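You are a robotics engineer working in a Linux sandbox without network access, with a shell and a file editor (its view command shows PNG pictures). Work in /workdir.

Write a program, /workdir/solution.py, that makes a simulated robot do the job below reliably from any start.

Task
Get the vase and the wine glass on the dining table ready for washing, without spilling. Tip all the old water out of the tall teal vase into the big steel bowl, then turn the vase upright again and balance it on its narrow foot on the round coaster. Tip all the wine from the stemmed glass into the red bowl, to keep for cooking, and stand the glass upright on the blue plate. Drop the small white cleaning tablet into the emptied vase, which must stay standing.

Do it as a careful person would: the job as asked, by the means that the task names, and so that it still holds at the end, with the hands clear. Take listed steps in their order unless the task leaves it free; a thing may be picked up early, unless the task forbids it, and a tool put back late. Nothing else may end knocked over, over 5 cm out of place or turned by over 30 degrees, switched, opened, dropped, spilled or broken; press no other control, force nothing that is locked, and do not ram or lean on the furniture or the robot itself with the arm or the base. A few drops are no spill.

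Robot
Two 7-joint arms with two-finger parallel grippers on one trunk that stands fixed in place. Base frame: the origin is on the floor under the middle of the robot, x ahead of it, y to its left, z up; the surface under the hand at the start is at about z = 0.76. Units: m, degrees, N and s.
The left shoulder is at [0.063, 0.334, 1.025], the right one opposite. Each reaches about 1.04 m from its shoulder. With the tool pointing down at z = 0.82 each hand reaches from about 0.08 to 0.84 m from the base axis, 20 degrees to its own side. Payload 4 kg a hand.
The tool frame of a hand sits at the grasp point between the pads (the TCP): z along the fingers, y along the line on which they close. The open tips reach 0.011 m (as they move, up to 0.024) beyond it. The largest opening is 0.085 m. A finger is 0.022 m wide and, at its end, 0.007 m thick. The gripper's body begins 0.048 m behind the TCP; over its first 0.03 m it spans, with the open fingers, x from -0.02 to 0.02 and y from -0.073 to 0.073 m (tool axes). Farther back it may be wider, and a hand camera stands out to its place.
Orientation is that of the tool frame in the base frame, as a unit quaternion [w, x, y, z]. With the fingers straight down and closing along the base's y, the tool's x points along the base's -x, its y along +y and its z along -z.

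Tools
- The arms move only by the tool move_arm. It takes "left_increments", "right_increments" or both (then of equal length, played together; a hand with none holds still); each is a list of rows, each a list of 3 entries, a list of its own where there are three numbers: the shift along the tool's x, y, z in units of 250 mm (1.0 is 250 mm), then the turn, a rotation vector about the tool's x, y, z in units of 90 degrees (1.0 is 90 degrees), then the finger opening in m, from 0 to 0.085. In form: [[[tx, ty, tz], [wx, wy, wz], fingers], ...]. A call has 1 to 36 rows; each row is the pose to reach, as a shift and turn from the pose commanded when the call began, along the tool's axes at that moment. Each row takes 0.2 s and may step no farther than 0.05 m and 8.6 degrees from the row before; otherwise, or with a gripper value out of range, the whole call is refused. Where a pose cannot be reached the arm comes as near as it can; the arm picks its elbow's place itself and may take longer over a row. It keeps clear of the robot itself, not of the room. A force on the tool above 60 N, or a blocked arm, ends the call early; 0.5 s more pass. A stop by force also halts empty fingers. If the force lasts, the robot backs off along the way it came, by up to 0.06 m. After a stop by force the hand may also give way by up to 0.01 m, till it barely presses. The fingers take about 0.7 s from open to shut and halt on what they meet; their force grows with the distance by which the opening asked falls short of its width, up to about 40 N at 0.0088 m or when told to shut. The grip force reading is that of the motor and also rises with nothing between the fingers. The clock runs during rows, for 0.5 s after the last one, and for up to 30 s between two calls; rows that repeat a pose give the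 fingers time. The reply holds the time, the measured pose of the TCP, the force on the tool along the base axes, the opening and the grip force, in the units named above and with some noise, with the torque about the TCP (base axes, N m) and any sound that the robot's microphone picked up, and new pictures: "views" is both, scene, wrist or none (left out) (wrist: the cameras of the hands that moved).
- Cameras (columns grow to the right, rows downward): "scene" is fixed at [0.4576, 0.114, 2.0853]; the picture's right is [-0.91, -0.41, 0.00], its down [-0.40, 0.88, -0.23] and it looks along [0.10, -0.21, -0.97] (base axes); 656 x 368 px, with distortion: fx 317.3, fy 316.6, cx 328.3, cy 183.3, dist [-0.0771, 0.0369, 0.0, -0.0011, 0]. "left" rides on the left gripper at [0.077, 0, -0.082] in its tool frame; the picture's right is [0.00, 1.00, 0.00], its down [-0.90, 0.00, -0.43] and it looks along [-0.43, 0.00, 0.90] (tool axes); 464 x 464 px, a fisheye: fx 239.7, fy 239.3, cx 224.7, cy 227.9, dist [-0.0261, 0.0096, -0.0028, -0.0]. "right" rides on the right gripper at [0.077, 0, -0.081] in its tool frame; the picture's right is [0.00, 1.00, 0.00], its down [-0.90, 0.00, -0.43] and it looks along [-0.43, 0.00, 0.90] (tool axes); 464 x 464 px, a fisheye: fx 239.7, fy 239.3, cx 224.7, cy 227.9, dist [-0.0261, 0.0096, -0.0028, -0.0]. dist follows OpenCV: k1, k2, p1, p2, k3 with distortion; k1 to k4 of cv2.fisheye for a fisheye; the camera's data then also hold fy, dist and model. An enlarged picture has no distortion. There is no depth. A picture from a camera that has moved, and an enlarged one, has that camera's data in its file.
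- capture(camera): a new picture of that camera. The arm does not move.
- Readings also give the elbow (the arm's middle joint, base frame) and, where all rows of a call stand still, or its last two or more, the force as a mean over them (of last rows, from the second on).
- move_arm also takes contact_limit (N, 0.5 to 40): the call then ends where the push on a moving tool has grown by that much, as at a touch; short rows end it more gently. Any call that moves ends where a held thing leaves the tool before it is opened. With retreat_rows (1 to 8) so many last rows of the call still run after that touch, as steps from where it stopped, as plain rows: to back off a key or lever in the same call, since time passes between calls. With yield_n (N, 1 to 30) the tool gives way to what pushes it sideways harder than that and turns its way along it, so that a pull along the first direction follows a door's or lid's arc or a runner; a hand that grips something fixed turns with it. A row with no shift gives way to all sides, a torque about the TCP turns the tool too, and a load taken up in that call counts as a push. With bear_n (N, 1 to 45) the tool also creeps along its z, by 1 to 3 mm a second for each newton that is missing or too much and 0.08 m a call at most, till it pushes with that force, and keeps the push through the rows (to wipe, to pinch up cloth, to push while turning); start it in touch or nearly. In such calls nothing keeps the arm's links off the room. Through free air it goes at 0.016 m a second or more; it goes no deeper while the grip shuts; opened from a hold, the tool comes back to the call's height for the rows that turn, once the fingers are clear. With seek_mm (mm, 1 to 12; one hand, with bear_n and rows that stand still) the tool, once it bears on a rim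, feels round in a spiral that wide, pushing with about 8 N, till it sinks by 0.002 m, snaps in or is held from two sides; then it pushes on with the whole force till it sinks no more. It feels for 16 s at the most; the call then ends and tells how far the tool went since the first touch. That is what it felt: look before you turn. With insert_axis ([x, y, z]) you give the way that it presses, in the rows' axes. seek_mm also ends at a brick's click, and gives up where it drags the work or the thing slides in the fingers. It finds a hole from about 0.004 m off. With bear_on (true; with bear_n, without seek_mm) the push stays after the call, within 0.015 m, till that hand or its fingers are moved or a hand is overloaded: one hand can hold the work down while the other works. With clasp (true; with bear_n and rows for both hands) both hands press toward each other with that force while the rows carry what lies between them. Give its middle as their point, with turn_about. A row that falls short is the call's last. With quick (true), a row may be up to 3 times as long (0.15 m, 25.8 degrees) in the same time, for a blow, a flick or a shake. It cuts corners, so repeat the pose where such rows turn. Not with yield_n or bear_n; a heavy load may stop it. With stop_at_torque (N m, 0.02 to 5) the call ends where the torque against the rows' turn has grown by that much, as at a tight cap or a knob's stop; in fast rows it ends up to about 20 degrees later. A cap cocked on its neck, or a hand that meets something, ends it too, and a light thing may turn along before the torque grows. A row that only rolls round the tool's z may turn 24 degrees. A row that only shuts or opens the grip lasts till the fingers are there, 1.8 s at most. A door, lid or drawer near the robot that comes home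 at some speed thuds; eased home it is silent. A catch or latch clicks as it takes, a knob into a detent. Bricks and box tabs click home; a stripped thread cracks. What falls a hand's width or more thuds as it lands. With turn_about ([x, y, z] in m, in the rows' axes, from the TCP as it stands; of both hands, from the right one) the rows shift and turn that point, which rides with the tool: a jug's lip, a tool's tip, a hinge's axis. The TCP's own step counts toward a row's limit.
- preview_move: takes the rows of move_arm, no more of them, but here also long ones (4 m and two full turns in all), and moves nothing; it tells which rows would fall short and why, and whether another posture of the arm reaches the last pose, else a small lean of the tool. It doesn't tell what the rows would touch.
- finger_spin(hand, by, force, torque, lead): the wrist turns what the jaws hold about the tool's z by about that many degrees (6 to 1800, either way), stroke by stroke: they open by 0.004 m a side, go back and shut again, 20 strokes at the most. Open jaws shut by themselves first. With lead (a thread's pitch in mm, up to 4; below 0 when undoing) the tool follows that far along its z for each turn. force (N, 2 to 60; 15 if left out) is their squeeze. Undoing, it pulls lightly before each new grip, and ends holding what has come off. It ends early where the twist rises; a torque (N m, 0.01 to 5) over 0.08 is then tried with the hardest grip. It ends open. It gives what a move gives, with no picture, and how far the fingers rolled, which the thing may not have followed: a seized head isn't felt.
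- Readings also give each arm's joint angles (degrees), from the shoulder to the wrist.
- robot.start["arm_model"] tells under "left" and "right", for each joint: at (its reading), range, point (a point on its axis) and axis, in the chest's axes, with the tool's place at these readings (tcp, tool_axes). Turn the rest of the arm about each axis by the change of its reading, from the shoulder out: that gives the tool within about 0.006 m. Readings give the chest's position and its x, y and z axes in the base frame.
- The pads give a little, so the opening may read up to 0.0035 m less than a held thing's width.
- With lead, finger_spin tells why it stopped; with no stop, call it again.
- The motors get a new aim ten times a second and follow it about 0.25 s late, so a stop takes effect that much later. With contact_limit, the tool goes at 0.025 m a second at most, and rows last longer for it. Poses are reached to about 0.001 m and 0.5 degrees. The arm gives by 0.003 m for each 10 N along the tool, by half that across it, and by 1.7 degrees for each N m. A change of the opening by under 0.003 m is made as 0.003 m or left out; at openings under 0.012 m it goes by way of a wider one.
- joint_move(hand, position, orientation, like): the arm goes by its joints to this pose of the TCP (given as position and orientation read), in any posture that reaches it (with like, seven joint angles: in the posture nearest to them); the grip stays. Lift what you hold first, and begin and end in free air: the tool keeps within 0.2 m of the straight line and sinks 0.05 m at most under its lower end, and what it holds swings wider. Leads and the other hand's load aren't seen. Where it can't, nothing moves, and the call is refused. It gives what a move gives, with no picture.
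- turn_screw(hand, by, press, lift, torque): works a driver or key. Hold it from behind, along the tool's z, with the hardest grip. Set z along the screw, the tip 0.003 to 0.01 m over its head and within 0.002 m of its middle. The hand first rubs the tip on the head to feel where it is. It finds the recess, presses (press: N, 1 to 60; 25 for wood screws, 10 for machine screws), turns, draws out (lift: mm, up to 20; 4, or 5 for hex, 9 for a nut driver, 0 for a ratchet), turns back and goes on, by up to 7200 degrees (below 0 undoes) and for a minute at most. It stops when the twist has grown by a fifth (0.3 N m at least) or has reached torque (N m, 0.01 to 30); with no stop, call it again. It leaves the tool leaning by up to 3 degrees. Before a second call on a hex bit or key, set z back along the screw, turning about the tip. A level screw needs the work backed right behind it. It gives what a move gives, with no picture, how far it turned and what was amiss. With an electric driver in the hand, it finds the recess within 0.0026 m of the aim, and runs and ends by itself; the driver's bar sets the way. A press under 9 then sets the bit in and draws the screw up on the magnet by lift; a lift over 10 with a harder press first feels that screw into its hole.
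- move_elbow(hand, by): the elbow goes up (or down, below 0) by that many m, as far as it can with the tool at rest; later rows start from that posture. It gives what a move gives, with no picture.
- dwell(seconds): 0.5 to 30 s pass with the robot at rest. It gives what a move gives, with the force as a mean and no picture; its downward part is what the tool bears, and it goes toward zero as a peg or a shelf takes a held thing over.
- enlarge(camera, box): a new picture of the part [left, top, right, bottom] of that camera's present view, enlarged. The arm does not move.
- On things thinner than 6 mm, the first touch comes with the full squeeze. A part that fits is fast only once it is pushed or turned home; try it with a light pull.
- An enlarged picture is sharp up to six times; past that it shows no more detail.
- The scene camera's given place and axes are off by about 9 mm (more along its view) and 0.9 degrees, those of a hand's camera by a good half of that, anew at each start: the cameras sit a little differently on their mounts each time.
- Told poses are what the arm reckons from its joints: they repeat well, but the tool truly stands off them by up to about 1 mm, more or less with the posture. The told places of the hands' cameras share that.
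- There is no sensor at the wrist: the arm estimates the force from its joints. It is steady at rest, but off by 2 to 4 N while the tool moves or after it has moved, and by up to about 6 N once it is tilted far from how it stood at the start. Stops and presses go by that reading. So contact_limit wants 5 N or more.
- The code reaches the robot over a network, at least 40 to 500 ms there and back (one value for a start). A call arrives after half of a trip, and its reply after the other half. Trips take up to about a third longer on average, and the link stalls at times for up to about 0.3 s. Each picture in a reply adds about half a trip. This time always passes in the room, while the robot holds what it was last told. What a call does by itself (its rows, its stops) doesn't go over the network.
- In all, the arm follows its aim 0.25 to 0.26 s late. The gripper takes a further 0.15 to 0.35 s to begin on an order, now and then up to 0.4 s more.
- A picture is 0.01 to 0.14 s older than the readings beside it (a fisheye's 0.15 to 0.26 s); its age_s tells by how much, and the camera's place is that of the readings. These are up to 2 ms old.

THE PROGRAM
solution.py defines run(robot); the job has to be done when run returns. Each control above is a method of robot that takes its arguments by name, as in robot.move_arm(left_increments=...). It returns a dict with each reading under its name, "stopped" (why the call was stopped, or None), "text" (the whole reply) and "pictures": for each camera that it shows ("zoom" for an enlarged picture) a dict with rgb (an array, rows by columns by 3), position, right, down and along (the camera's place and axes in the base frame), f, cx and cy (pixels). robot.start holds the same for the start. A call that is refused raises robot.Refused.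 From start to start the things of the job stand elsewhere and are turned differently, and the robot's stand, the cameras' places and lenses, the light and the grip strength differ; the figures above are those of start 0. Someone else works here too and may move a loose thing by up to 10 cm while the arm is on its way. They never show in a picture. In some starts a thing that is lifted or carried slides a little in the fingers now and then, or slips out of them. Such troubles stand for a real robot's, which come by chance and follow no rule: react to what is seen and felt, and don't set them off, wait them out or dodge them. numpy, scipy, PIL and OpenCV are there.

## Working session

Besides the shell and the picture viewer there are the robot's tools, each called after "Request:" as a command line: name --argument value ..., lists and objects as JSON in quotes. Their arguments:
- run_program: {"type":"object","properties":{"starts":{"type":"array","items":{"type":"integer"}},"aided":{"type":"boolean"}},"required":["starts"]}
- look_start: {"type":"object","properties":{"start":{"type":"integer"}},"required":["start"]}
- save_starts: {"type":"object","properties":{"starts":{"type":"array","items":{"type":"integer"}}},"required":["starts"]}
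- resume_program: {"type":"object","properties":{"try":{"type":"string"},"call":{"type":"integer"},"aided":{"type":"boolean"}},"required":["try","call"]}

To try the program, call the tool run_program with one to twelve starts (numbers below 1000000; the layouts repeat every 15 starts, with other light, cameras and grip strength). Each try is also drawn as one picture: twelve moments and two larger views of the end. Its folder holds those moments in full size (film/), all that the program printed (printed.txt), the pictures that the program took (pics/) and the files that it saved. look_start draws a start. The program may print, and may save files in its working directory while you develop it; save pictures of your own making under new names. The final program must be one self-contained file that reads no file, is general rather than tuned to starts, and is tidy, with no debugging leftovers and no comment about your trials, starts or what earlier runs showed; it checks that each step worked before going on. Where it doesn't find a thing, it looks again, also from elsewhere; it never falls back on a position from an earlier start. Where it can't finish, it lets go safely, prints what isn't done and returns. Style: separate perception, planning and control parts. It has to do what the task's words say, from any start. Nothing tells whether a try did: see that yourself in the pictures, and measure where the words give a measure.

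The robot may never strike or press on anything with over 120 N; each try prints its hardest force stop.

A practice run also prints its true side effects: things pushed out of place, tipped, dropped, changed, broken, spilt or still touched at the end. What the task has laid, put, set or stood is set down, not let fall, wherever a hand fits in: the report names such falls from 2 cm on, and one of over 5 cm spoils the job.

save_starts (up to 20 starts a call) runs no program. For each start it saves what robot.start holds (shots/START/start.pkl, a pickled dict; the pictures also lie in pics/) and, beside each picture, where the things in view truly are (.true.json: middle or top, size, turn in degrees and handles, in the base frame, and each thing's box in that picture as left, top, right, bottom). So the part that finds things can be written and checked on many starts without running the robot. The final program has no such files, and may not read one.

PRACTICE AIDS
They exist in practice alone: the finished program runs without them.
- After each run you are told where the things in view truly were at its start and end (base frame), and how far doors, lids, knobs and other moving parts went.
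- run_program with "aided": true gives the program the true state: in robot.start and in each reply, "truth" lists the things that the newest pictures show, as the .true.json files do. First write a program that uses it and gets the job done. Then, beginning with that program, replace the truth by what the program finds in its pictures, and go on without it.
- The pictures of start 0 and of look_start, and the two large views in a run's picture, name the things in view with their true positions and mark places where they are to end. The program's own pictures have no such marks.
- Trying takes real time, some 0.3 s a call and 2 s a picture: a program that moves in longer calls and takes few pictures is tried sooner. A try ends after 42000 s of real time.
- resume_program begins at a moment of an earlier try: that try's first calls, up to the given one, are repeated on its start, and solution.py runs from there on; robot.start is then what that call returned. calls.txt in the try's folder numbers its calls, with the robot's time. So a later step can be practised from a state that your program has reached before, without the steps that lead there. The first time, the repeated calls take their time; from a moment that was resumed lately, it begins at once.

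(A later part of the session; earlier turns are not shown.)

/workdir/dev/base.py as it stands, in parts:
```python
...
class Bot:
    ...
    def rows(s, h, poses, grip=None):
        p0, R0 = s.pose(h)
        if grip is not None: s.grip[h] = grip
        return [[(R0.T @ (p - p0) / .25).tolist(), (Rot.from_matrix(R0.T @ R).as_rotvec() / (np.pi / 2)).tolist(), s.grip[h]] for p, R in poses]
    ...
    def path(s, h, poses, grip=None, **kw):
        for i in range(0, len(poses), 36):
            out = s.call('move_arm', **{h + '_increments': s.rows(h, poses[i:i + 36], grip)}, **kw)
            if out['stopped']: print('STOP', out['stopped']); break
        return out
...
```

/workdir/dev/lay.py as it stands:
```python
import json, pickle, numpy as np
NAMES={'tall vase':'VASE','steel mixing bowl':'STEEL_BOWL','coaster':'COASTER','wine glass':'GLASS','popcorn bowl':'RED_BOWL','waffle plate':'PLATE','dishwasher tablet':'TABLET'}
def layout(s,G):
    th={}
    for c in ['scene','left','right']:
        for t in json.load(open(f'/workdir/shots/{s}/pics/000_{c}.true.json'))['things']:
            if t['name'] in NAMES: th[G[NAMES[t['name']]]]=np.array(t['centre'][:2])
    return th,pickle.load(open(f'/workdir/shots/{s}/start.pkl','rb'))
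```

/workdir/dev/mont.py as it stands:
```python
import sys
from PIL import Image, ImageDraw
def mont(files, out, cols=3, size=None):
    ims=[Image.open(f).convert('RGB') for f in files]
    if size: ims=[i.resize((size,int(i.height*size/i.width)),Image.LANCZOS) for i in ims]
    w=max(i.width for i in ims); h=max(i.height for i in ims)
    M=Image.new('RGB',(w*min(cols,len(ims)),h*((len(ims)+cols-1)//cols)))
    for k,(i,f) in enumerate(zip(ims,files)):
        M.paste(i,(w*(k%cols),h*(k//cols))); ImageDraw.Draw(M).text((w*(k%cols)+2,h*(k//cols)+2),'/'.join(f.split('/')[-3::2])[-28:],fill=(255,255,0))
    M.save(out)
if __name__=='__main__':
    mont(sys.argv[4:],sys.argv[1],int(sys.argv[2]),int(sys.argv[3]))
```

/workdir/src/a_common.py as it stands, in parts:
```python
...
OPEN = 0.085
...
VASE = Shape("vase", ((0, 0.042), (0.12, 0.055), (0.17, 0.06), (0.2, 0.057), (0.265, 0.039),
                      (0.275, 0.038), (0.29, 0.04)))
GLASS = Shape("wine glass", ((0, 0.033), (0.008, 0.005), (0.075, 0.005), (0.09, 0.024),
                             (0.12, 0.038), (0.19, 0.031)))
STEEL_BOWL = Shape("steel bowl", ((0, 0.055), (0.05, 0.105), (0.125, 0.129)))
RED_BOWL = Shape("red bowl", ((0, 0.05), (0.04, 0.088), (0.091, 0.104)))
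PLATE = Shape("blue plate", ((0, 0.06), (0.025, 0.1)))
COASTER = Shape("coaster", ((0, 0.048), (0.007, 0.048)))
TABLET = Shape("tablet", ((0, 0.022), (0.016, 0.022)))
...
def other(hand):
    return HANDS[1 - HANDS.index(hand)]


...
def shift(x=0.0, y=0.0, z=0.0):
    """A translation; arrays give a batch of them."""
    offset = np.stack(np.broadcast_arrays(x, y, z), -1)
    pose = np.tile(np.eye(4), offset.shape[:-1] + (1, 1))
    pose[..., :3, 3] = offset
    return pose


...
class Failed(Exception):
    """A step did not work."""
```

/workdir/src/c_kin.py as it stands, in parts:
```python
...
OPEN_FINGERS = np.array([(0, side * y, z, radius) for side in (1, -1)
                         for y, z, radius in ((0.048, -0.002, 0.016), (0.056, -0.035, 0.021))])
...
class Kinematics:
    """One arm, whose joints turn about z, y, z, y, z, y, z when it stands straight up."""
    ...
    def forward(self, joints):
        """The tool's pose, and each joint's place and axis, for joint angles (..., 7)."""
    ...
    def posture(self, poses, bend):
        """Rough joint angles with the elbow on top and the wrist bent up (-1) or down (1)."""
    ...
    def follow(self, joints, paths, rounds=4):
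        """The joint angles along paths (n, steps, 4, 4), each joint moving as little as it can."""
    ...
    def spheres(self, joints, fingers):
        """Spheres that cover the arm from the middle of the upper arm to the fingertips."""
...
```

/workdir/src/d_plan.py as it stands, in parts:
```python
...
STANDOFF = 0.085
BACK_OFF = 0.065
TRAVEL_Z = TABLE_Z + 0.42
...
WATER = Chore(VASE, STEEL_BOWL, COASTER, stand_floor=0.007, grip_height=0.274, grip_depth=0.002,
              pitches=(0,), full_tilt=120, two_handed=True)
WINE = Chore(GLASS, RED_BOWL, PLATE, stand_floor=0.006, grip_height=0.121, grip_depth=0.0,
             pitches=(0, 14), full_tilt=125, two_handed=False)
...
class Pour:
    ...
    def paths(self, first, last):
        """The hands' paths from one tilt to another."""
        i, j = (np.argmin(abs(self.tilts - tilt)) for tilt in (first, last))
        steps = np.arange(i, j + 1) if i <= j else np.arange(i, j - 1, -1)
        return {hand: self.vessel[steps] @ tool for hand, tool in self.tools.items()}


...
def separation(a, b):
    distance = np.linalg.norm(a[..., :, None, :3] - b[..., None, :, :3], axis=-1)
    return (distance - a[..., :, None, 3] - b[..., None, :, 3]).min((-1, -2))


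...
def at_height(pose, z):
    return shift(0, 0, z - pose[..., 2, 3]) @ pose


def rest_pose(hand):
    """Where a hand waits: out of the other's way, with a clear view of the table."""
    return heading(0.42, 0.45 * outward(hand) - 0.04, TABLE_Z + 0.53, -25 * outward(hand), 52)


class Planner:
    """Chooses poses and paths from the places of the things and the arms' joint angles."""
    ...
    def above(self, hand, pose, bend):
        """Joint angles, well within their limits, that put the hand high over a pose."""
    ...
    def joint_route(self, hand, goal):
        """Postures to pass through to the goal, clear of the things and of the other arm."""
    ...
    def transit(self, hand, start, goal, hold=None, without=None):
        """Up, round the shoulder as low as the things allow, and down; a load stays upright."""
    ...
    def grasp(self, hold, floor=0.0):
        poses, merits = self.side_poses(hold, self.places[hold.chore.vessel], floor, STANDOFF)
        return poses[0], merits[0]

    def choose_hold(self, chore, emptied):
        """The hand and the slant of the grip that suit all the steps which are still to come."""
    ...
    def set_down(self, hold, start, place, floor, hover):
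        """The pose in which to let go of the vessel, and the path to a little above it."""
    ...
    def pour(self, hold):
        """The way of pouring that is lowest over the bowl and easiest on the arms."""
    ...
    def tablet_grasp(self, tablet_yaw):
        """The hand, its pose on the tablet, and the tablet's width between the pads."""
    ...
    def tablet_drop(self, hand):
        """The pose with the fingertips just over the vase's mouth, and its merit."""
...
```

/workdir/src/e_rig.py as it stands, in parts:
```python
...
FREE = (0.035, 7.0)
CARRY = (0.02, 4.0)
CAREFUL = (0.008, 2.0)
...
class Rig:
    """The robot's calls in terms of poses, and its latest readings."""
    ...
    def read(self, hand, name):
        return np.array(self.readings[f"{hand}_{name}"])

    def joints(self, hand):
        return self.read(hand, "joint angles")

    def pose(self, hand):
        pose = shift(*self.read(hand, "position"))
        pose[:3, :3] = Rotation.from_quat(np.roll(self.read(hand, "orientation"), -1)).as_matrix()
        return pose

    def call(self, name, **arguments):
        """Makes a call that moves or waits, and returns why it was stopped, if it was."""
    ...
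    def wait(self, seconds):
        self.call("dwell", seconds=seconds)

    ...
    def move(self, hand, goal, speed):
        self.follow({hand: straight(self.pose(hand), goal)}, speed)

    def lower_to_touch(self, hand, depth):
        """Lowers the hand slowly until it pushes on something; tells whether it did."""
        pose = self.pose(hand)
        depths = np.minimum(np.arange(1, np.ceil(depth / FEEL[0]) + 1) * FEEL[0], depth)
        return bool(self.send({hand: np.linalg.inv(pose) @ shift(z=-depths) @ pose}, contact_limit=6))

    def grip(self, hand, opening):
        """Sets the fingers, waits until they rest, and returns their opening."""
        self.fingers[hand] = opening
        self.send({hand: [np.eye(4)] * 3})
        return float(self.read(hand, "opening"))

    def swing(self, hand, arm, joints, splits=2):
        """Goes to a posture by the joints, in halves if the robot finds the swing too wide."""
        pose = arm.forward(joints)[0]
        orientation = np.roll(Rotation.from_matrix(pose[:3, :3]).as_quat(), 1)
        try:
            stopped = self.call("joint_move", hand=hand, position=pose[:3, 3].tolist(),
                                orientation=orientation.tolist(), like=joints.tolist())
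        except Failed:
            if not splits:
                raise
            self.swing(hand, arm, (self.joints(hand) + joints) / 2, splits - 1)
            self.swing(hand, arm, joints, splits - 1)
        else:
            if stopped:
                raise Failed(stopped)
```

```bash
cd /workdir && cp /tmp/t.py dev/plancheck.py && cat > /tmp/t2.py <<'E'
import sys,time; sys.path.insert(0,'/workdir/dev')
for f in ('a_common','c_kin','d_plan'): exec(open(f'/workdir/src/{f}.py').read())
from lay import layout
np.set_printoptions(precision=3,suppress=True,linewidth=170)
th,st=layout(25,globals())
print({k.name:v for k,v in th.items()})
J={'left':np.array([-36.8,-7.6,3,80.5,-33.3,88.9,59.9]),'right':None}
P=Planner(st,th,lambda h:J[h])
print(P.arms['left'].low,P.arms['left'].high, P.arms['left'].shoulder)
hold=P.choose_hold(WATER,False); po=P.pour(hold)
J['right']=P.arms['right'].posture(po.paths(0,0)['right'][0],-1); print(J)
th[VASE]=po.vessel[0][:2,3]
s=po.paths(0,0)['left'][0]; print(s)
goal=P.above('left',s@shift(-.03,0,-.09),-1); print(goal)
r=P.joint_route('left',goal); print(r)
for sh in np.linspace(0,1,17):
    q=J['left']+(r[0]-J['left'])*sh
    A=P.arms['left']
    print(sh,q.round(),A.forward(q)[0][:3,3],separation(A.spheres(q,OPEN_FINGERS),P.arms['right'].spheres(J['right'],OPEN_FINGERS)))
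E
python3 /tmp/t2.py
```

```text
{'vase': array([0.649, 0.267]), 'steel bowl': array([ 0.805, -0.063]), 'coaster': array([ 0.416, -0.062]), 'wine glass': array([ 0.625, -0.216]), 'red bowl': array([ 0.826, -0.413]), 'blue plate': array([ 0.517, -0.423]), 'tablet': array([0.465, 0.221])}
[-175. -126. -175.    2. -175. -117. -175.] [175. 126. 175. 145. 175. 117. 175.] [0.06  0.33  1.025]
{'left': array([-36.8,  -7.6,   3. ,  80.5, -33.3,  88.9,  59.9]), 'right': array([  3.465,  30.176,  -0.   , 121.079,  78.14 , -83.584, -28.111])}
[[-0.985 -0.036 -0.17   0.534]
 [ 0.174 -0.205 -0.963 -0.013]
 [-0.    -0.978  0.208  0.898]
 [ 0.     0.     0.     1.   ]]
[  -3.741   49.116    0.006   76.762   88.06  -108.083   34.135]
[array([  -3.741,   49.116,    0.006,   76.762,   88.06 , -108.083,   34.135])]
0.0 [-37.  -8.   3.  80. -33.  89.  60.] [0.42  0.409 1.29 ] 0.3728200003368374
0.0625 [-35.  -4.   3.  80. -26.  77.  58.] [0.466 0.476 1.274] 0.421906724186298
0.125 [-33.  -1.   3.  80. -18.  64.  57.] [0.508 0.539 1.267] 0.4320675224858605
0.1875 [-31.   3.   2.  80. -11.  52.  55.] [0.55  0.593 1.27 ] 0.42898214043656757
0.25 [-29.   7.   2.  80.  -3.  40.  53.] [0.594 0.633 1.283] 0.42529399626323877
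0.3125 [-26.  10.   2.  79.   5.  27.  52.] [0.641 0.655 1.303] 0.4210209847448204
0.375 [-24.  14.   2.  79.  12.  15.  50.] [0.69  0.655 1.326] 0.41618596626132076
0.4375 [-22.  17.   2.  79.  20.   3.  49.] [0.739 0.633 1.347] 0.41081688515038955
0.5 [-20.  21.   2.  79.  27. -10.  47.] [0.784 0.588 1.362] 0.40494690809608935
0.5625 [-18.  24.   1.  78.  35. -22.  45.] [0.82  0.523 1.367] 0.39861458089454155
0.625 [-16.  28.   1.  78.  43. -34.  44.] [0.842 0.443 1.361] 0.39178536804705527
0.6875 [-14.  31.   1.  78.  50. -47.  42.] [0.844 0.356 1.343] 0.38201017935695836
0.75 [-12.  35.   1.  78.  58. -59.  41.] [0.826 0.268 1.316] 0.3320072716723191
0.8125 [-10.  38.   1.  77.  65. -71.  39.] [0.785 0.19  1.281] 0.2627455296611036
0.875 [ -8.  42.   0.  77.  73. -83.  37.] [0.727 0.126 1.244] 0.20192128459198638
0.9375 [ -6.  46.   0.  77.  80. -96.  36.] [0.655 0.085 1.209] 0.1393923564332466
1.0 [  -4.   49.    0.   77.   88. -108.   34.] [0.579 0.068 1.18 ] 0.06184722006880254
```

View /workdir/runs/007_start25/film.png

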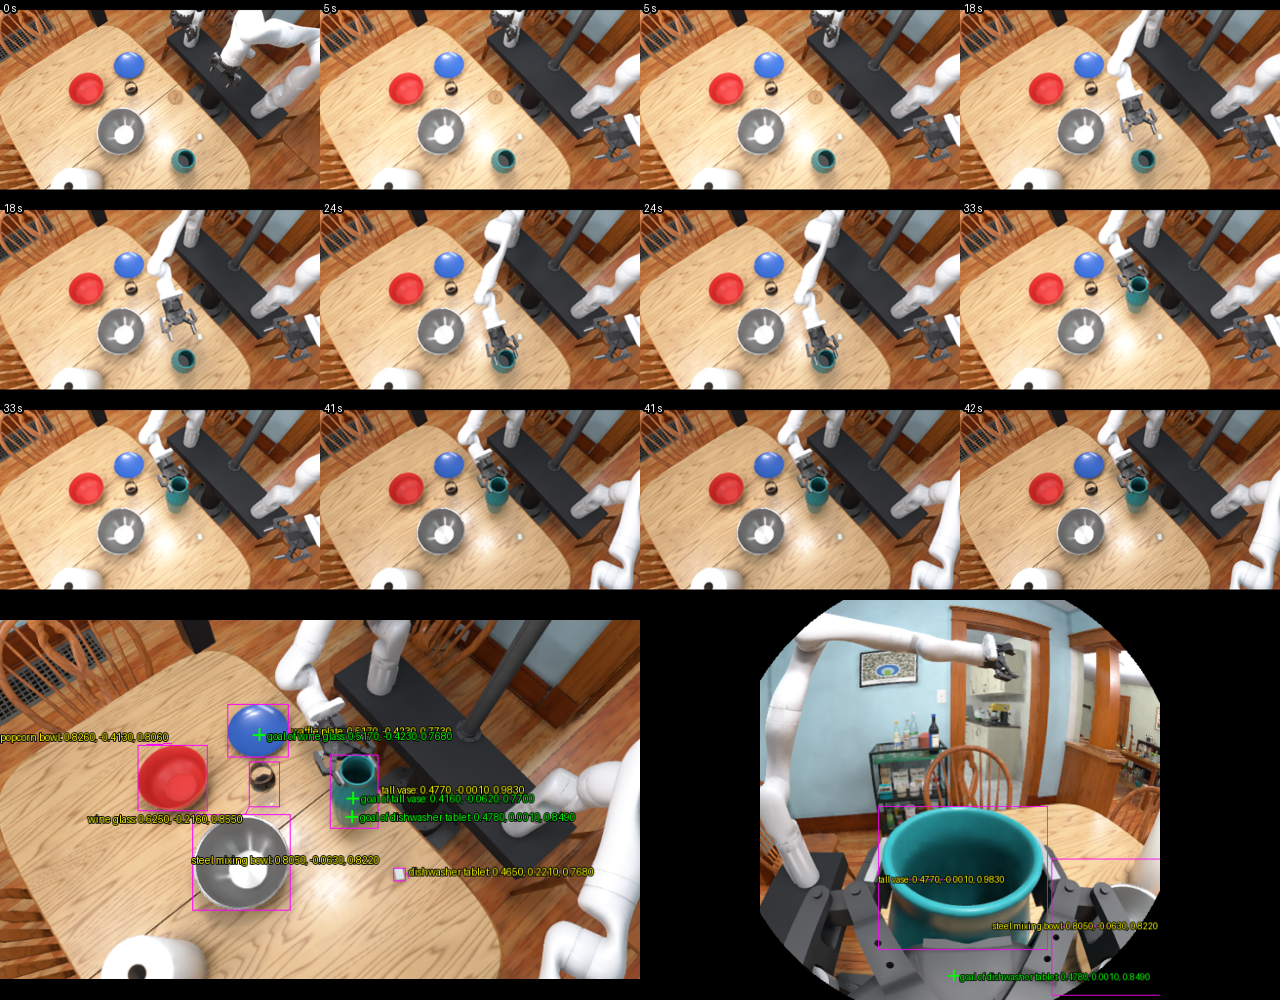

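```bash
cd /workdir && cat > dev/build.sh <<'E'
#!/bin/bash
# usage: dev/build.sh [job file]   (default: the real job)
cd /workdir
P=src/b_perception.py; [ -f $P ] || P=
cat src/a_common.py $P src/c_kin.py src/d_plan.py src/e_rig.py ${@:-src/f_job.py} > solution.py
E
chmod +x dev/build.sh; cat > dev/e6.py <<'E'

def run(robot):
    np.set_printoptions(precision=3,suppress=True,linewidth=200)
    rig=Rig(robot); print(rig.joints('left'),rig.pose('left'),list(robot.start.keys()))
    import pickle
    st=robot.start
    A=Kinematics(st,'left') if 'arm_model' in st else None
    a=np.array([-36.8,-7.6,3,80.5,-33.3,88.9,59.9]); b=np.array([-3.741,49.116,0.006,76.762,88.06,-108.083,34.135])
    for sh in (.625,.75,1.0):
        q=a+(b-a)*sh; pose=A.forward(q)[0]
        o=np.roll(Rotation.from_matrix(pose[:3,:3]).as_quat(),1)
        for like in (q.tolist(),None):
            try:
                kw={'like':like} if like else {}
                r=robot.joint_move(hand='left',position=pose[:3,3].tolist(),orientation=o.tolist(),**kw)
                print(sh,like,'ok',r['time'],r['left_joint angles'],r['text'][:300]); break
            except robot.Refused as e: print(sh,like,e)
E
dev/build.sh dev/e6.py
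```

```text
(no output)
```

Request:
resume_program --try "007_start25" --call 10 --aided true

```text
start 25: the program ran to its end; ended at 49 s after 3 calls; force stops 0; side effects: tall vase is still touched; picture: runs/009_start25/film.png
truly, at the start (base frame, m): tall vase middle [0.649, 0.267, 0.905], turned 19.0 degrees; steel mixing bowl middle [0.805, -0.063, 0.822], turned 92.0 degrees; coaster middle [0.416, -0.062, 0.763], turned -146.0 degrees; wine glass middle [0.625, -0.216, 0.855], turned -177.0 degrees; popcorn bowl middle [0.826, -0.413, 0.806], turned 94.0 degrees; waffle plate middle [0.517, -0.423, 0.773], turned 123.0 degrees; dishwasher tablet middle [0.465, 0.221, 0.768], turned -119.0 degrees
truly, at the end (base frame, m): tall vase middle [0.477, -0.002, 0.983], turned 29.0 degrees; steel mixing bowl middle [0.805, -0.063, 0.822], turned 92.0 degrees; coaster middle [0.416, -0.062, 0.763], turned -146.0 degrees; wine glass middle [0.625, -0.216, 0.855], turned -177.0 degrees; popcorn bowl middle [0.826, -0.413, 0.806], turned 94.0 degrees; waffle plate middle [0.517, -0.423, 0.773], turned 123.0 degrees; dishwasher tablet middle [0.465, 0.221, 0.768], turned -119.0 degrees
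[-20.5  20.9   1.4  78.7  26.2  -9.3  48.4] [[ 0.298  0.06   0.953  0.784]
 [-0.917 -0.259  0.303  0.591]
 [ 0.264 -0.964 -0.022  1.359]
 [ 0.     0.     0.     1.   ]] ['stopped', 'text', 'time', 'left_position', 'left_orientation', 'left_force', 'left_wrist_torque', 'left_opening', 'left_grasp_force', 'left_joint angles', 'left_elbow', 'right_position', 'right_orientation', 'right_force', 'right_wrist_torque', 'right_opening', 'right_grasp_force', 'right_joint angles', 'right_elbow', 'chest position', 'chest axes', 'truth', 'pictures', 'arm_model']
0.625 [-16.138125, 27.847499999999997, 1.12875, 78.16375, 42.55, -34.21437499999999, 43.796875] ok 43.1 [-16.3, 28.0, 0.9, 78.1, 42.5, -34.4, 44.1] time: 43.1
left_position: [0.8421, 0.4432, 1.3613]
left_orientation: [-0.491, 0.45, -0.461, 0.586]
left_force: [-1.4, -1.1, 0.1]
left_wrist_torque: [-0.5, 0.2, 0.52]
left_opening: 0.0851
left_grasp_force: 0.1
left_joint angles: [-16.3, 28.0, 0.9, 78.1, 42.5, -34.4, 44.1]
left_elbow: [0.2481, 0.3909,
0.75 [-12.005749999999999, 34.937, 0.7544999999999997, 77.6965, 57.72, -58.83725000000001, 40.57625] ok 45.2 [-12.6, 35.0, -0.1, 77.4, 58.3, -58.4, 40.6] time: 45.2
left_position: [0.8262, 0.2687, 1.3153]
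left_orientation: [-0.382, 0.268, -0.567, 0.679]
left_force: [-1.6, -2.0, 0.4]
left_wrist_torque: [-0.69, 0.15, 0.64]
left_opening: 0.0851
left_grasp_force: 0.0
left_joint angles: [-12.6, 35.0, -0.1, 77.4, 58.3, -58.4, 40.6]
left_elbow: [0.2948, 0.3
1.0 [-3.7409999999999997, 49.116, 0.005999999999999783, 76.762, 88.06, -108.083, 34.135] ok 48.6 [-4.8, 49.1, -1.9, 76.9, 89.0, -107.0, 34.4] time: 48.6
left_position: [0.5792, 0.0686, 1.1798]
left_orientation: [0.066, -0.054, -0.627, 0.774]
left_force: [3.4, -1.7, -0.5]
left_wrist_torque: [-0.52, -0.42, -0.42]
left_opening: 0.0851
left_grasp_force: 0.0
left_joint angles: [-4.8, 49.1, -1.9, 76.9, 89.0, -107.0, 34.4]
left_elbow: [0.3762, 0
```

```bash
cd /workdir && cat > dev/e6.py <<'E'

def run(robot):
    np.set_printoptions(precision=3,suppress=True,linewidth=200)
    st=robot.start
    A=Kinematics(st,'left')
    a=np.array([-36.8,-7.6,3,80.5,-33.3,88.9,59.9]); b=np.array([-3.741,49.116,0.006,76.762,88.06,-108.083,34.135])
    for sh in (1.0,.9,.8,.75,.7,.5,.75,.25,0,.6,.2,.8,.3,.7,0,.7):
        q=a+(b-a)*sh; pose=A.forward(q)[0]
        o=np.roll(Rotation.from_matrix(pose[:3,:3]).as_quat(),1)
        try:
            r=robot.joint_move(hand='left',position=pose[:3,3].tolist(),orientation=o.tolist(),like=q.tolist())
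            print(sh,'ok',r['time'],r['left_joint angles'],r['stopped'])
        except robot.Refused as e: print(sh,e)
E
dev/build.sh dev/e6.py
```

```text
(no output)
```

Request:
resume_program --try "007_start25" --call 10 --aided true

```text
start 25: the program ran to its end; ended at 60 s after 16 calls; force stops 0; side effects: tall vase is still touched; picture: runs/010_start25/film.png
truly, at the start (base frame, m): tall vase middle [0.649, 0.267, 0.905], turned 19.0 degrees; steel mixing bowl middle [0.805, -0.063, 0.822], turned 92.0 degrees; coaster middle [0.416, -0.062, 0.763], turned -146.0 degrees; wine glass middle [0.625, -0.216, 0.855], turned -177.0 degrees; popcorn bowl middle [0.826, -0.413, 0.806], turned 94.0 degrees; waffle plate middle [0.517, -0.423, 0.773], turned 123.0 degrees; dishwasher tablet middle [0.465, 0.221, 0.768], turned -119.0 degrees
truly, at the end (base frame, m): tall vase middle [0.477, -0.002, 0.983], turned 29.0 degrees; steel mixing bowl middle [0.805, -0.063, 0.822], turned 92.0 degrees; coaster middle [0.416, -0.062, 0.763], turned -146.0 degrees; wine glass middle [0.625, -0.216, 0.855], turned -177.0 degrees; popcorn bowl middle [0.826, -0.413, 0.806], turned 94.0 degrees; waffle plate middle [0.517, -0.423, 0.773], turned 123.0 degrees; dishwasher tablet middle [0.465, 0.221, 0.768], turned -119.0 degrees
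1.0 it found no way there; nothing moved
0.9 it found no way there; nothing moved
0.8 it found no way there; nothing moved
0.75 it found no way there; nothing moved
0.7 it found no way there; nothing moved
0.5 ok 42.8 [-21.6, 20.8, -0.3, 78.2, 27.2, -8.8, 47.9] None
0.75 it found no way there; nothing moved
0.25 ok 46.4 [-31.4, 6.6, -0.9, 79.7, -2.3, 39.2, 53.1] None
0 ok 49.8 [-34.7, -7.5, 4.6, 80.4, -32.8, 88.9, 59.6] None
0.6 it found no way there; nothing moved
0.2 ok 52.9 [-31.4, 3.9, 1.1, 79.6, -9.0, 49.4, 54.7] None
0.8 it found no way there; nothing moved
0.3 ok 55.2 [-27.3, 9.5, 1.7, 79.3, 3.0, 29.9, 52.6] None
0.7 it found no way there; nothing moved
0 ok 59.4 [-32.7, -7.7, 6.2, 80.7, -32.6, 88.4, 59.3] None
0.7 it found no way there; nothing moved
```

```bash
cd /workdir && cat > dev/e6.py <<'E'

def run(robot):
    np.set_printoptions(precision=1,suppress=True,linewidth=200)
    st=robot.start; rig=Rig(robot); rig.fingers['right']=0
    A=Kinematics(st,'left')
    a=np.array([-36.8,-7.6,0,80.5,-33.3,88.9,59.9]); b=np.array([-3.741,49.116,0.006,76.762,88.06,-108.083,34.135])
    c=np.array([-20,20,0,80,-60,-50,100.]); d=np.array([10,20,0,70,0,90,-100.]); e=np.array([-10,20,0,80,100,-60,-60.])
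    for goal in (b,a,b,a,c,d,e,a,e,d,c,a):
        q=rig.joints('left'); track=q+(goal-q)*np.linspace(0,1,40)[:,None]
        path=A.forward(track)[0]; path[0]=rig.pose('left')
        sim=A.follow(q,path[None],2)[0,-1]
        try: rig.follow({'left':path},(0.045,8))
        except Failed as ex: print(ex)
        print(rig.readings['time'],goal,'sim',sim,'real',rig.joints('left'))
E
dev/build.sh dev/e6.py
```

```text
(no output)
```

Request:
resume_program --try "007_start25" --call 10 --aided true

```text
start 25: the program ran to its end; ended at 114 s after 12 calls; force stops 0; side effects: tall vase is still touched; picture: runs/011_start25/film.png
truly, at the start (base frame, m): tall vase middle [0.649, 0.267, 0.905], turned 19.0 degrees; steel mixing bowl middle [0.805, -0.063, 0.822], turned 92.0 degrees; coaster middle [0.416, -0.062, 0.763], turned -146.0 degrees; wine glass middle [0.625, -0.216, 0.855], turned -177.0 degrees; popcorn bowl middle [0.826, -0.413, 0.806], turned 94.0 degrees; waffle plate middle [0.517, -0.423, 0.773], turned 123.0 degrees; dishwasher tablet middle [0.465, 0.221, 0.768], turned -119.0 degrees
truly, at the end (base frame, m): tall vase middle [0.477, -0.002, 0.983], turned 29.0 degrees; steel mixing bowl middle [0.805, -0.063, 0.822], turned 92.0 degrees; coaster middle [0.416, -0.062, 0.763], turned -146.0 degrees; wine glass middle [0.625, -0.216, 0.855], turned -177.0 degrees; popcorn bowl middle [0.826, -0.413, 0.806], turned 94.0 degrees; waffle plate middle [0.517, -0.423, 0.773], turned 123.0 degrees; dishwasher tablet middle [0.465, 0.221, 0.768], turned -119.0 degrees
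45.6 [  -3.7   49.1    0.    76.8   88.1 -108.1   34.1] sim [-14.3  51.2 -20.3  76.2  99.2 -97.   33.5] real [-13.5  50.8 -18.5  76.7  98.3 -97.7  34.1]
52.5 [-36.8  -7.6   0.   80.5 -33.3  88.9  59.9] sim [-73.2  -8.1 -28.3  79.8 -39.3  93.   65.4] real [-72.6  -8.1 -28.3  79.7 -38.9  92.4  65.2]
59.9 [  -3.7   49.1    0.    76.8   88.1 -108.1   34.1] sim [-17.1  52.3 -26.   76.1 102.5 -93.8  32.9] real [-19.   53.  -30.1  76.  104.9 -91.6  32. ]
66.6 [-36.8  -7.6   0.   80.5 -33.3  88.9  59.9] sim [-70.4  -8.  -26.2  79.8 -38.8  92.6  64.9] real [-64.7  -8.1 -21.8  80.7 -37.9  91.3  64.3]
71.2 [-20.  20.   0.  80. -60. -50. 100.] sim [  4.5  21.9  36.7  81.  -65.4 -39.2  92.2] real [  0.1  20.9  29.9  80.7 -65.1 -40.8  94.3]
77.8 [  10.   20.    0.   70.    0.   90. -100.] sim [ 49.2  29.9  70.7  71.6 -28.3  96.7 -74.9] real [ 47.   28.1  64.8  71.6 -25.4  94.7 -77.7]
84.8 [-10.  20.   0.  80. 100. -60. -60.] sim [ -47.3   59.6 -108.8   78.5   46.3   36.7   40.8] real [ -47.5   59.2 -108.1   78.9   45.5   35.9   41.2]
88.9 [-36.8  -7.6   0.   80.5 -33.3  88.9  59.9] sim [-103.1   33.4 -127.7   79.3   21.7   82.4   12.2] real [-102.    33.4 -127.1   78.4   22.    83.3   12.1]
94.0 [-10.  20.   0.  80. 100. -60. -60.] sim [ -44.5   65.  -116.8   78.6   60.    42.8   33. ] real [ -44.9   63.9 -115.3   78.7   58.1   41.4   34.1]
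100.5 [  10.   20.    0.   70.    0.   90. -100.] sim [ -18.7   27.   -50.1   68.8   20.4   92.9 -117. ] real [ -19.3   27.4  -51.3   68.6   20.9   93.2 -117. ]
108.5 [-20.  20.   0.  80. -60. -50. 100.] sim [ 24.8  49.6 101.8  81.5  19.2  -2.9 -32.5] real [ 24.9  49.1 101.3  81.8  10.4  -2.8 -23.1]
113.9 [-36.8  -7.6   0.   80.5 -33.3  88.9  59.9] sim [-12.3  -8.7  19.   81.  -28.8  86.5  55.9] real [-13.1  -8.7  17.9  81.1 -28.5  86.1  55.5]
```

```bash
cd /workdir && python3 - <<'E'
p='src/e_rig.py'; s=open(p).read()
i=s.index('    def swing(')
s=s[:i]+'''    def swing(self, hand, arm, goal, splits=3):
        """Goes to a posture by the joints; a swing that the robot refuses is made in pieces."""
        start, pose = self.joints(hand), arm.forward(goal)[0]
        orientation = np.roll(Rotation.from_matrix(pose[:3, :3]).as_quat(), 1)
        try:
            stopped = self.call("joint_move", hand=hand, position=pose[:3, 3].tolist(),
                                orientation=orientation.tolist(), like=goal.tolist())
        except Failed:
            if splits:
                self.swing(hand, arm, (start + goal) / 2, splits - 1)
                self.swing(hand, arm, goal, splits - 1)
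            else:
                self.follow({hand: arm.forward(np.linspace(start, goal, 6))[0]}, FREE)
        else:
            if stopped:
                raise Failed(stopped)
'''
open(p,'w').write(s)
E
dev/build.sh dev/e5.py
```

```text
(no output)
```

Request:
run_program --starts '[25]' --aided true

```text
start 25: the program ran to its end; ended at 148 s after 58 calls; force stops 0; side effects: none; picture: runs/012_start25/film.png
truly, at the start (base frame, m): tall vase middle [0.649, 0.267, 0.905], turned 19.0 degrees; steel mixing bowl middle [0.805, -0.063, 0.822], turned 92.0 degrees; coaster middle [0.416, -0.062, 0.763], turned -146.0 degrees; wine glass middle [0.625, -0.216, 0.855], turned -177.0 degrees; popcorn bowl middle [0.826, -0.413, 0.806], turned 94.0 degrees; waffle plate middle [0.517, -0.423, 0.773], turned 123.0 degrees; dishwasher tablet middle [0.465, 0.221, 0.768], turned -119.0 degrees
truly, at the end (base frame, m): tall vase middle [0.414, -0.056, 0.912], turned -61.0 degrees; steel mixing bowl middle [0.805, -0.063, 0.822], turned 92.0 degrees; coaster middle [0.416, -0.062, 0.763], turned -146.0 degrees; wine glass middle [0.625, -0.216, 0.855], turned -177.0 degrees; popcorn bowl middle [0.826, -0.413, 0.806], turned 94.0 degrees; waffle plate middle [0.517, -0.423, 0.773], turned 123.0 degrees; dishwasher tablet middle [0.465, 0.221, 0.768], turned -119.0 degrees
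.0, -2.0, -2.0]) op 0.0779 Fz -6.6 Tq [-0.12 -0.85  0.82] helpF [ 5.9 -1.5 -2.9] J [  1.3 -29.2]
gap-0.003 73.8 ('tilt', 2, [-130.0, -3.0, -2.0]) op 0.0779 Fz -6.6 Tq [-0.21 -0.86  0.94] helpF [ 7.9 -1.3 -3.1] J [  1.3 -29.5]
gap-0.001 76.5 ('tilt', 2, [-131.0, -3.0, -1.0]) op 0.0779 Fz -7.6 Tq [-0.17 -0.76  0.82] helpF [ 5.2 -2.4 -1.3] J [  1.3 -29.3]
20 79.7 ('tilt', 21, [-130.0, -3.0, -2.0]) op 0.0779 Fz -8.0 Tq [-0.23 -0.63  0.76] helpF [ 5.2 -3.6 -2.1] J [  1.8 -57.9]
40 82.3 ('tilt', 41, [-131.0, -2.0, -3.0]) op 0.0779 Fz -5.8 Tq [-0.6  -0.52  0.52] helpF [ 7.4 -2.3 -4.2] J [  1.1 -82.2]
60 84.9 ('tilt', 60, [-131.0, -2.0, -4.0]) op 0.0779 Fz -4.6 Tq [-0.65  0.03  0.24] helpF [ 6.7 -2.7 -5. ] J [   0.4 -105. ]
76 87.2 ('tilt', 75, [-131.0, 1.0, -4.0]) op 0.0779 Fz -2.7 Tq [-0.44 -0.12  0.47] helpF [ 4.5 -3.7 -9. ] J [   1.2 -125.1]
90 90.2 ('tilt', 90, [-132.0, 1.0, -4.0]) op 0.0779 Fz 0.6 Tq [-0.62  0.29  0.78] helpF [  1.8  -2.6 -12.6] J [   1.  -142.7]
104 93.7 ('tilt', 104, [-131.0, -0.0, -4.0]) op 0.0779 Fz 1.0 Tq [-0.56  0.45  0.72] helpF [ -0.7  -1.8 -10.7] J [   0.8 -158.1]
116 96.5 ('tilt', 116, [-132.0, 1.0, -4.0]) op 0.0776 Fz 0.3 Tq [-0.4   0.76  0.75] helpF [ 1.  -1.6 -8.2] J [   0.2 -168.5]
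wait 100.2 ('tilt', 116, [-132.0, 0.0, -4.0]) op 0.0776 Fz 0.0 Tq [-0.42  0.68  0.73] helpF [-0.9 -0.9 -8.7] J [   0.3 -168.7]
60 105.1 ('tilt', 61, [-131.0, -3.0, -4.0]) op 0.0776 Fz 1.6 Tq [-0.86 -0.19  0.89] helpF [ 3.1 -1.  -9.3] J [   0.5 -105.4]
0 109.6 ('tilt', 2, [-130.0, -4.0, -1.0]) op 0.0776 Fz -7.1 Tq [-0.3  -0.41  0.87] helpF [ 5.  -2.2 -2.9] J [  1.6 -28.6]
free 111.5 ('tilt', 1, [-130.0, -4.0, -1.0]) op 0.0772 Fz -7.2 Tq [-0.41 -0.73  0.42] helpF [ 0.6 -1.8 -1.1] J [  1.5 -28. ]
swing 129.7 [-41.  -7.   0.  80. -34.  89.  61.] [-39.3  -7.6   1.2  80.7 -33.8  89.   60.6]
hover 140.1 ('tilt', 1, [-131.0, -3.0, -5.0]) op 0.0772 Fz -7.2 Tq [-0.68 -0.07 -0.69] helpF [-1.3 -3.  -0.6] J [-3.7 17.8]
True stopped in row 12 (right hand): the force on the tool changed by as much as was asked; the commanded pose now lies on the row's line, as far along as the tool got [0.    0.    0.003]
down 143.1 ('tilt', 1, [-131.0, -2.0, -5.0]) op 0.0772 Fz -3.7 Tq [-0.44 -0.06 -0.63] helpF [-1.4 -3.  -0.5] J [-3.5 14.9]
open 144.8 ('tilt', 0, [-132.0, -4.0, -5.0]) op 0.0851 Fz 1.8 Tq [-0.45 -0.19 -0.56] helpF [-1.3 -2.9 -0.4] J [-3.5 15.2]
out 147.9 ('tilt', 0, [-132.0, -6.0, 59.0]) op 0.0851 Fz 1.0 Tq [-0.39  0.03 -0.56] helpF [-1.2 -3.  -0.5] J [-6.7 15.5]
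```

```bash
cd /workdir && head -16 runs/012_start25/printed.txt; ls runs/012_start25/pics; python3 dev/mont.py /tmp/m.png 3 0 $(ls runs/012_start25/pics/*.png | grep -v 000_)
```

```text
swing 5.5 [-41.  -7.   0.  80. -34.  89.  61.] [-35.5  -7.7   4.3  80.8 -33.4  88.5  60.2]
right 0.9851262606556268
swing 17.9 [ 27.  37.   0.  88.  59. -54. -44.] [ 24.7  36.9  -3.   88.3  59.4 -52.3 -43.4]
0.0779
grip 25.5 ('tilt', 0, [-130.0, -1.0, -3.0]) op 0.0779 Fz 4.0 Tq [-0.54 -0.99  0.28] helpF [ 0.2 -1.6 -0.7] J [ -3.2 -30. ]
lift 28.0 ('tilt', 0, [-130.0, -1.0, -1.0]) op 0.0779 Fz -9.6 Tq [-0.62 -0.84  0.41] helpF [ 0.2 -1.6 -0.8] J [ -3.4 -31.3]
there 35.8 ('tilt', 0, [-129.0, -0.0, -2.0]) op 0.0779 Fz -8.9 Tq [-0.34 -0.73  0.41] helpF [-0.2 -1.5  0.4] J [  1.4 -28.1]
swing 50.3 [  -4.   49.    0.   77.   88. -108.   34.] [  -4.7   49.2   -1.9   76.8   89.  -107.    34.4]
near 57.1 ('tilt', 0, [-129.0, -0.0, -1.0]) op 0.0779 Fz -9.5 Tq [-0.08 -0.6   0.34] helpF [ 1.3 -1.4 -1.1] J [  1.4 -28.2]
gap0.008 59.8 ('tilt', 0, [-129.0, -0.0, -1.0]) op 0.0779 Fz -9.4 Tq [-0.06 -0.59  0.37] helpF [ 2.  -3.1 -0.9] J [  1.4 -28.2]
gap0.005 62.6 ('tilt', 0, [-129.0, -1.0, -2.0]) op 0.0779 Fz -9.0 Tq [-0.12 -0.58  0.5 ] helpF [ 3.9 -4.  -0.3] J [  1.3 -28.4]
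gap0.003 65.4 ('tilt', 1, [-129.0, -0.0, -2.0]) op 0.0779 Fz -8.7 Tq [-0.13 -0.69  0.64] helpF [ 4.5 -2.7 -1.2] J [  1.3 -28.7]
gap0.001 68.3 ('tilt', 1, [-130.0, -1.0, -2.0]) op 0.0779 Fz -7.7 Tq [-0.01 -0.75  0.79] helpF [ 5.2 -2.1 -1.7] J [  1.3 -29.1]
gap-0.001 71.0 ('tilt', 1, [-130.0, -2.0, -2.0]) op 0.0779 Fz -6.6 Tq [-0.12 -0.85  0.82] helpF [ 5.9 -1.5 -2.9] J [  1.3 -29.2]
gap-0.003 73.8 ('tilt', 2, [-130.0, -3.0, -2.0]) op 0.0779 Fz -6.6 Tq [-0.21 -0.86  0.94] helpF [ 7.9 -1.3 -3.1] J [  1.3 -29.5]
gap-0.001 76.5 ('tilt', 2, [-131.0, -3.0, -1.0]) op 0.0779 Fz -7.6 Tq [-0.17 -0.76  0.82] helpF [ 5.2 -2.4 -1.3] J [  1.3 -29.3]
000_left.json
000_left.png
000_right.json
000_right.png
000_scene.json
000_scene.png
044_left.json
044_left.png
045_right.json
045_right.png
054_left.json
054_left.png
055_right.json
055_right.png
060_right.json
060_right.png
```

View /workdir/runs/012_start25/film.png

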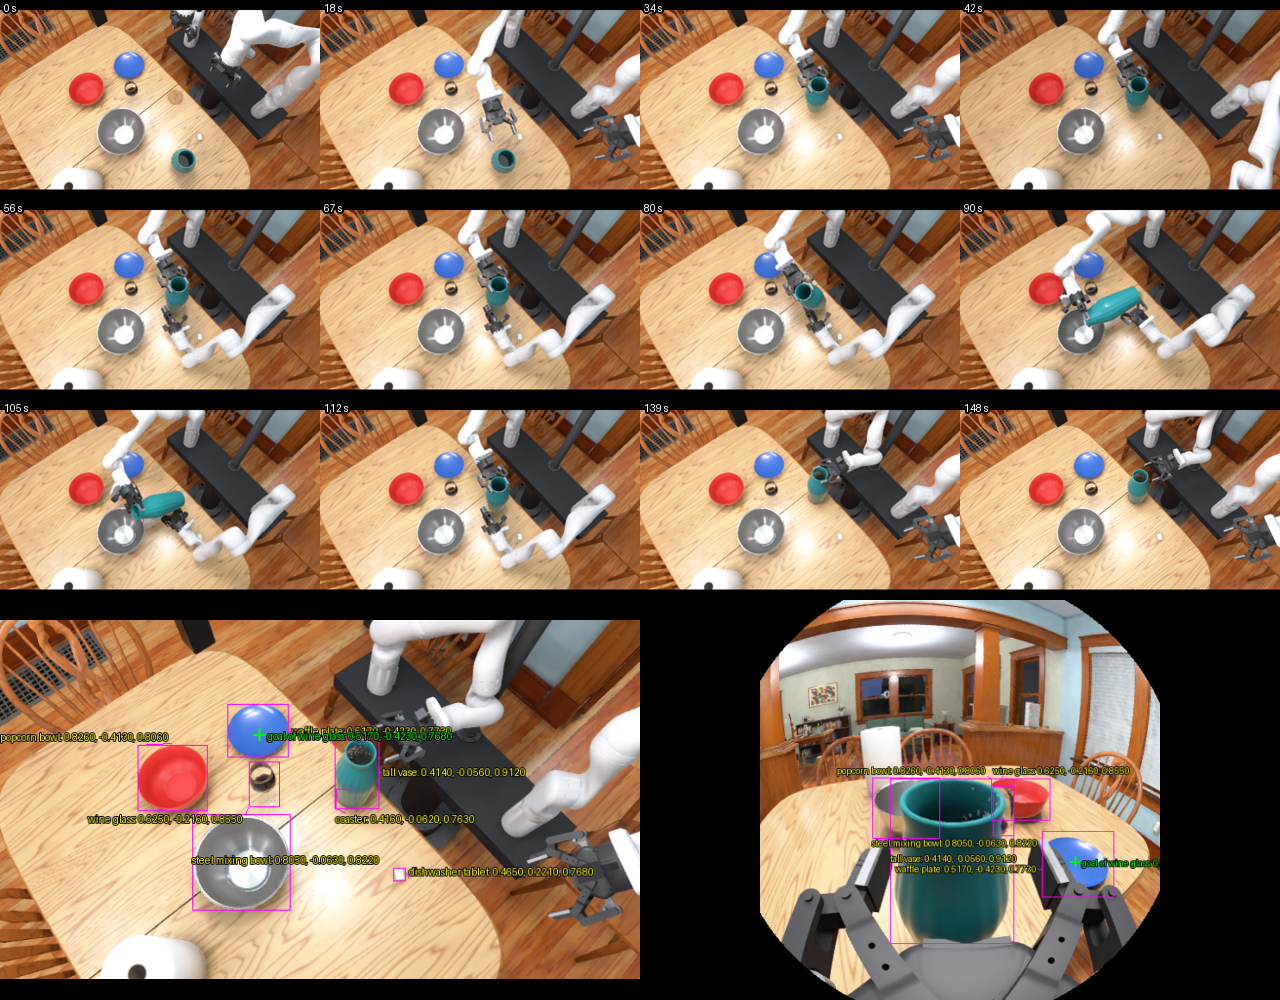

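View /tmp/m.png

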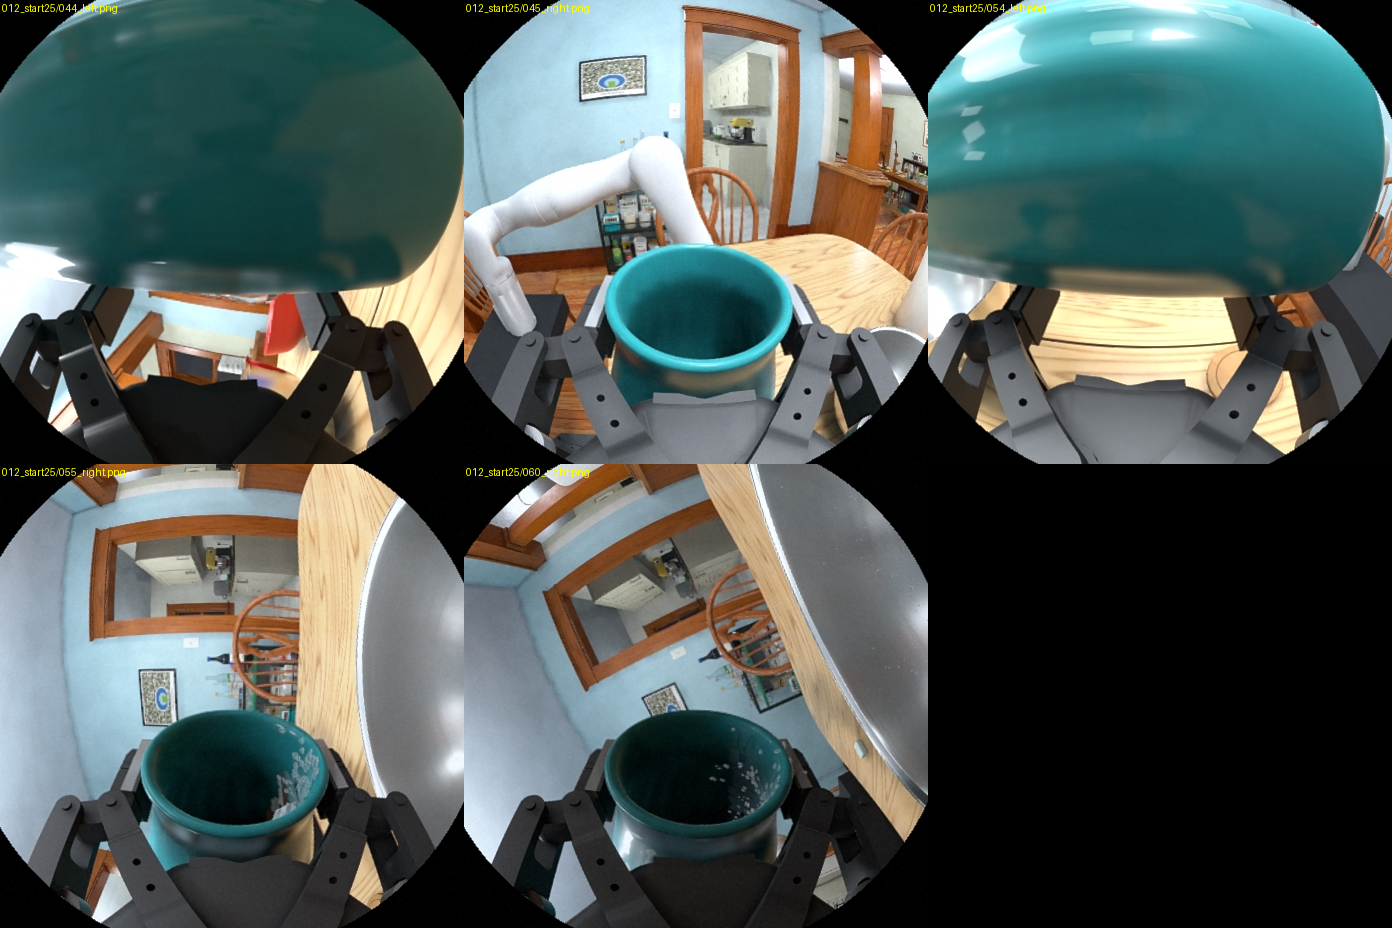

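```bash
cd /workdir && cat > dev/e7.py <<'E'

NAMES={'tall vase':VASE,'steel mixing bowl':STEEL_BOWL,'coaster':COASTER,'wine glass':GLASS,'popcorn bowl':RED_BOWL,'waffle plate':PLATE,'dishwasher tablet':TABLET}
def run(robot):
    import pickle
    np.set_printoptions(precision=3,suppress=True,linewidth=200)
    rig=Rig(robot); TT=lambda: {NAMES[t['name']]:t for t in rig.readings['truth'] if t['name'] in NAMES}
    places={k:np.array(t['centre'][:2]) for k,t in TT().items()}; print(rig.readings['truth']); tyaw=TT()[TABLET]['yaw']
    P=Planner(robot.start,places,rig.joints); pics=[]
    def cap(h):
        r=robot.capture(camera=h); pics.append((h,r['pictures'][h],r['truth'],rig.pose('left'),rig.pose('right'))); pickle.dump(pics,open('e7.pkl','wb'))
    def travel(h,pose,bend):
        if rig.pose(h)[2,3]<TRAVEL_Z-.02: rig.move(h,at_height(rig.pose(h),TRAVEL_Z),FREE)
        for q in P.joint_route(h,P.above(h,pose,bend)): rig.swing(h,P.arms[h],q); print('swing',rig.readings['time'],q.round(),rig.joints(h))
        rig.move(h,pose,FREE)
    hold=P.choose_hold(WINE,False); h=hold.hand; o=other(h); print(hold)
    def sh(tag,shape=GLASS):
        t=TT().get(shape); T=rig.pose(h); R=T[:3,:3]
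        print(tag,rig.readings['time'],t and ('tilt',t['tilt'],np.round(R.T@(np.array(t['centre'])-T[:3,3])*1000).tolist()),'op',rig.read(h,'opening'),rig.read(h,'grasp_force'),'Fz',rig.read(h,'force')[2],'J',rig.joints(h)[[2,6]])
    g,m=P.grasp(hold); print(h,m)
    travel(h,g@shift(z=-STANDOFF),-1); cap(h); rig.move(h,g,CAREFUL); cap(h); print(rig.grip(h,0.0)); sh('grip')
    rig.move(h,shift(z=.015)@g,CAREFUL); sh('lift'); cap(h)
    po=P.pour(hold)
    rig.follow({h:P.transit(h,rig.pose(h),po.paths(0,0)[h][0],hold)},CARRY); rig.move(h,po.paths(0,0)[h][0],CAREFUL); sh('there'); cap(h)
    for a,b in ((0,40),(40,60),(60,76),(76,90),(90,104),(104,125)):
        rig.follow(po.paths(a,b),CARRY if b<50 else CAREFUL); sh(b)
        if b>70: cap(h)
    rig.wait(3); sh('wait'); cap(h)
    rig.follow(po.paths(125,0),CARRY); sh('0'); cap(h)
    pose,path=P.set_down(hold,rig.pose(h),places[PLATE],.006,.02)
    rig.follow({h:path},CARRY); rig.move(h,path[-1],CAREFUL); sh('hover'); cap(h)
    print(rig.lower_to_touch(h,.03),rig.readings['stopped'],rig.pose(h)[:3,3]-pose[:3,3]); sh('down')
    rig.grip(h,OPEN); sh('open'); rig.move(h,rig.pose(h)@shift(z=-BACK_OFF),CAREFUL); sh('out'); cap(h)
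    places[GLASS]=places[PLATE]
    travel(h,rest_pose(h),1); cap('left'); cap('right')
    m,h,T,w=P.tablet_grasp(tyaw); print(m,h,w)
    travel(h,T@shift(z=-.08),1); rig.grip(h,w+.025); cap(h); rig.move(h,T,CAREFUL); cap(h); print(rig.grip(h,w-.004)); sh('tab',TABLET)
    rig.move(h,shift(z=.05)@T,CARRY); cap(h); sh('tab',TABLET)
    D,m=P.tablet_drop(h)
    travel(h,shift(z=.05)@D,1); cap(h); rig.move(h,D,CAREFUL); cap(h); sh('tab',TABLET); rig.grip(h,w+.015); rig.move(h,shift(z=.05)@D,CAREFUL); cap(h)
    rig.grip(h,OPEN)
    T=rig.pose(h); c=T@shift(.077,0,-.082); rig.move(h,shift(*(places[VASE]-c[:2,3]),-.02)@T,CARRY); cap(h)
E
dev/build.sh dev/e7.py
```

```text
(no output)
```

Request:
resume_program --try "012_start25" --call 58 --aided true

```text
refused: call: 1 to 55 in that try
```

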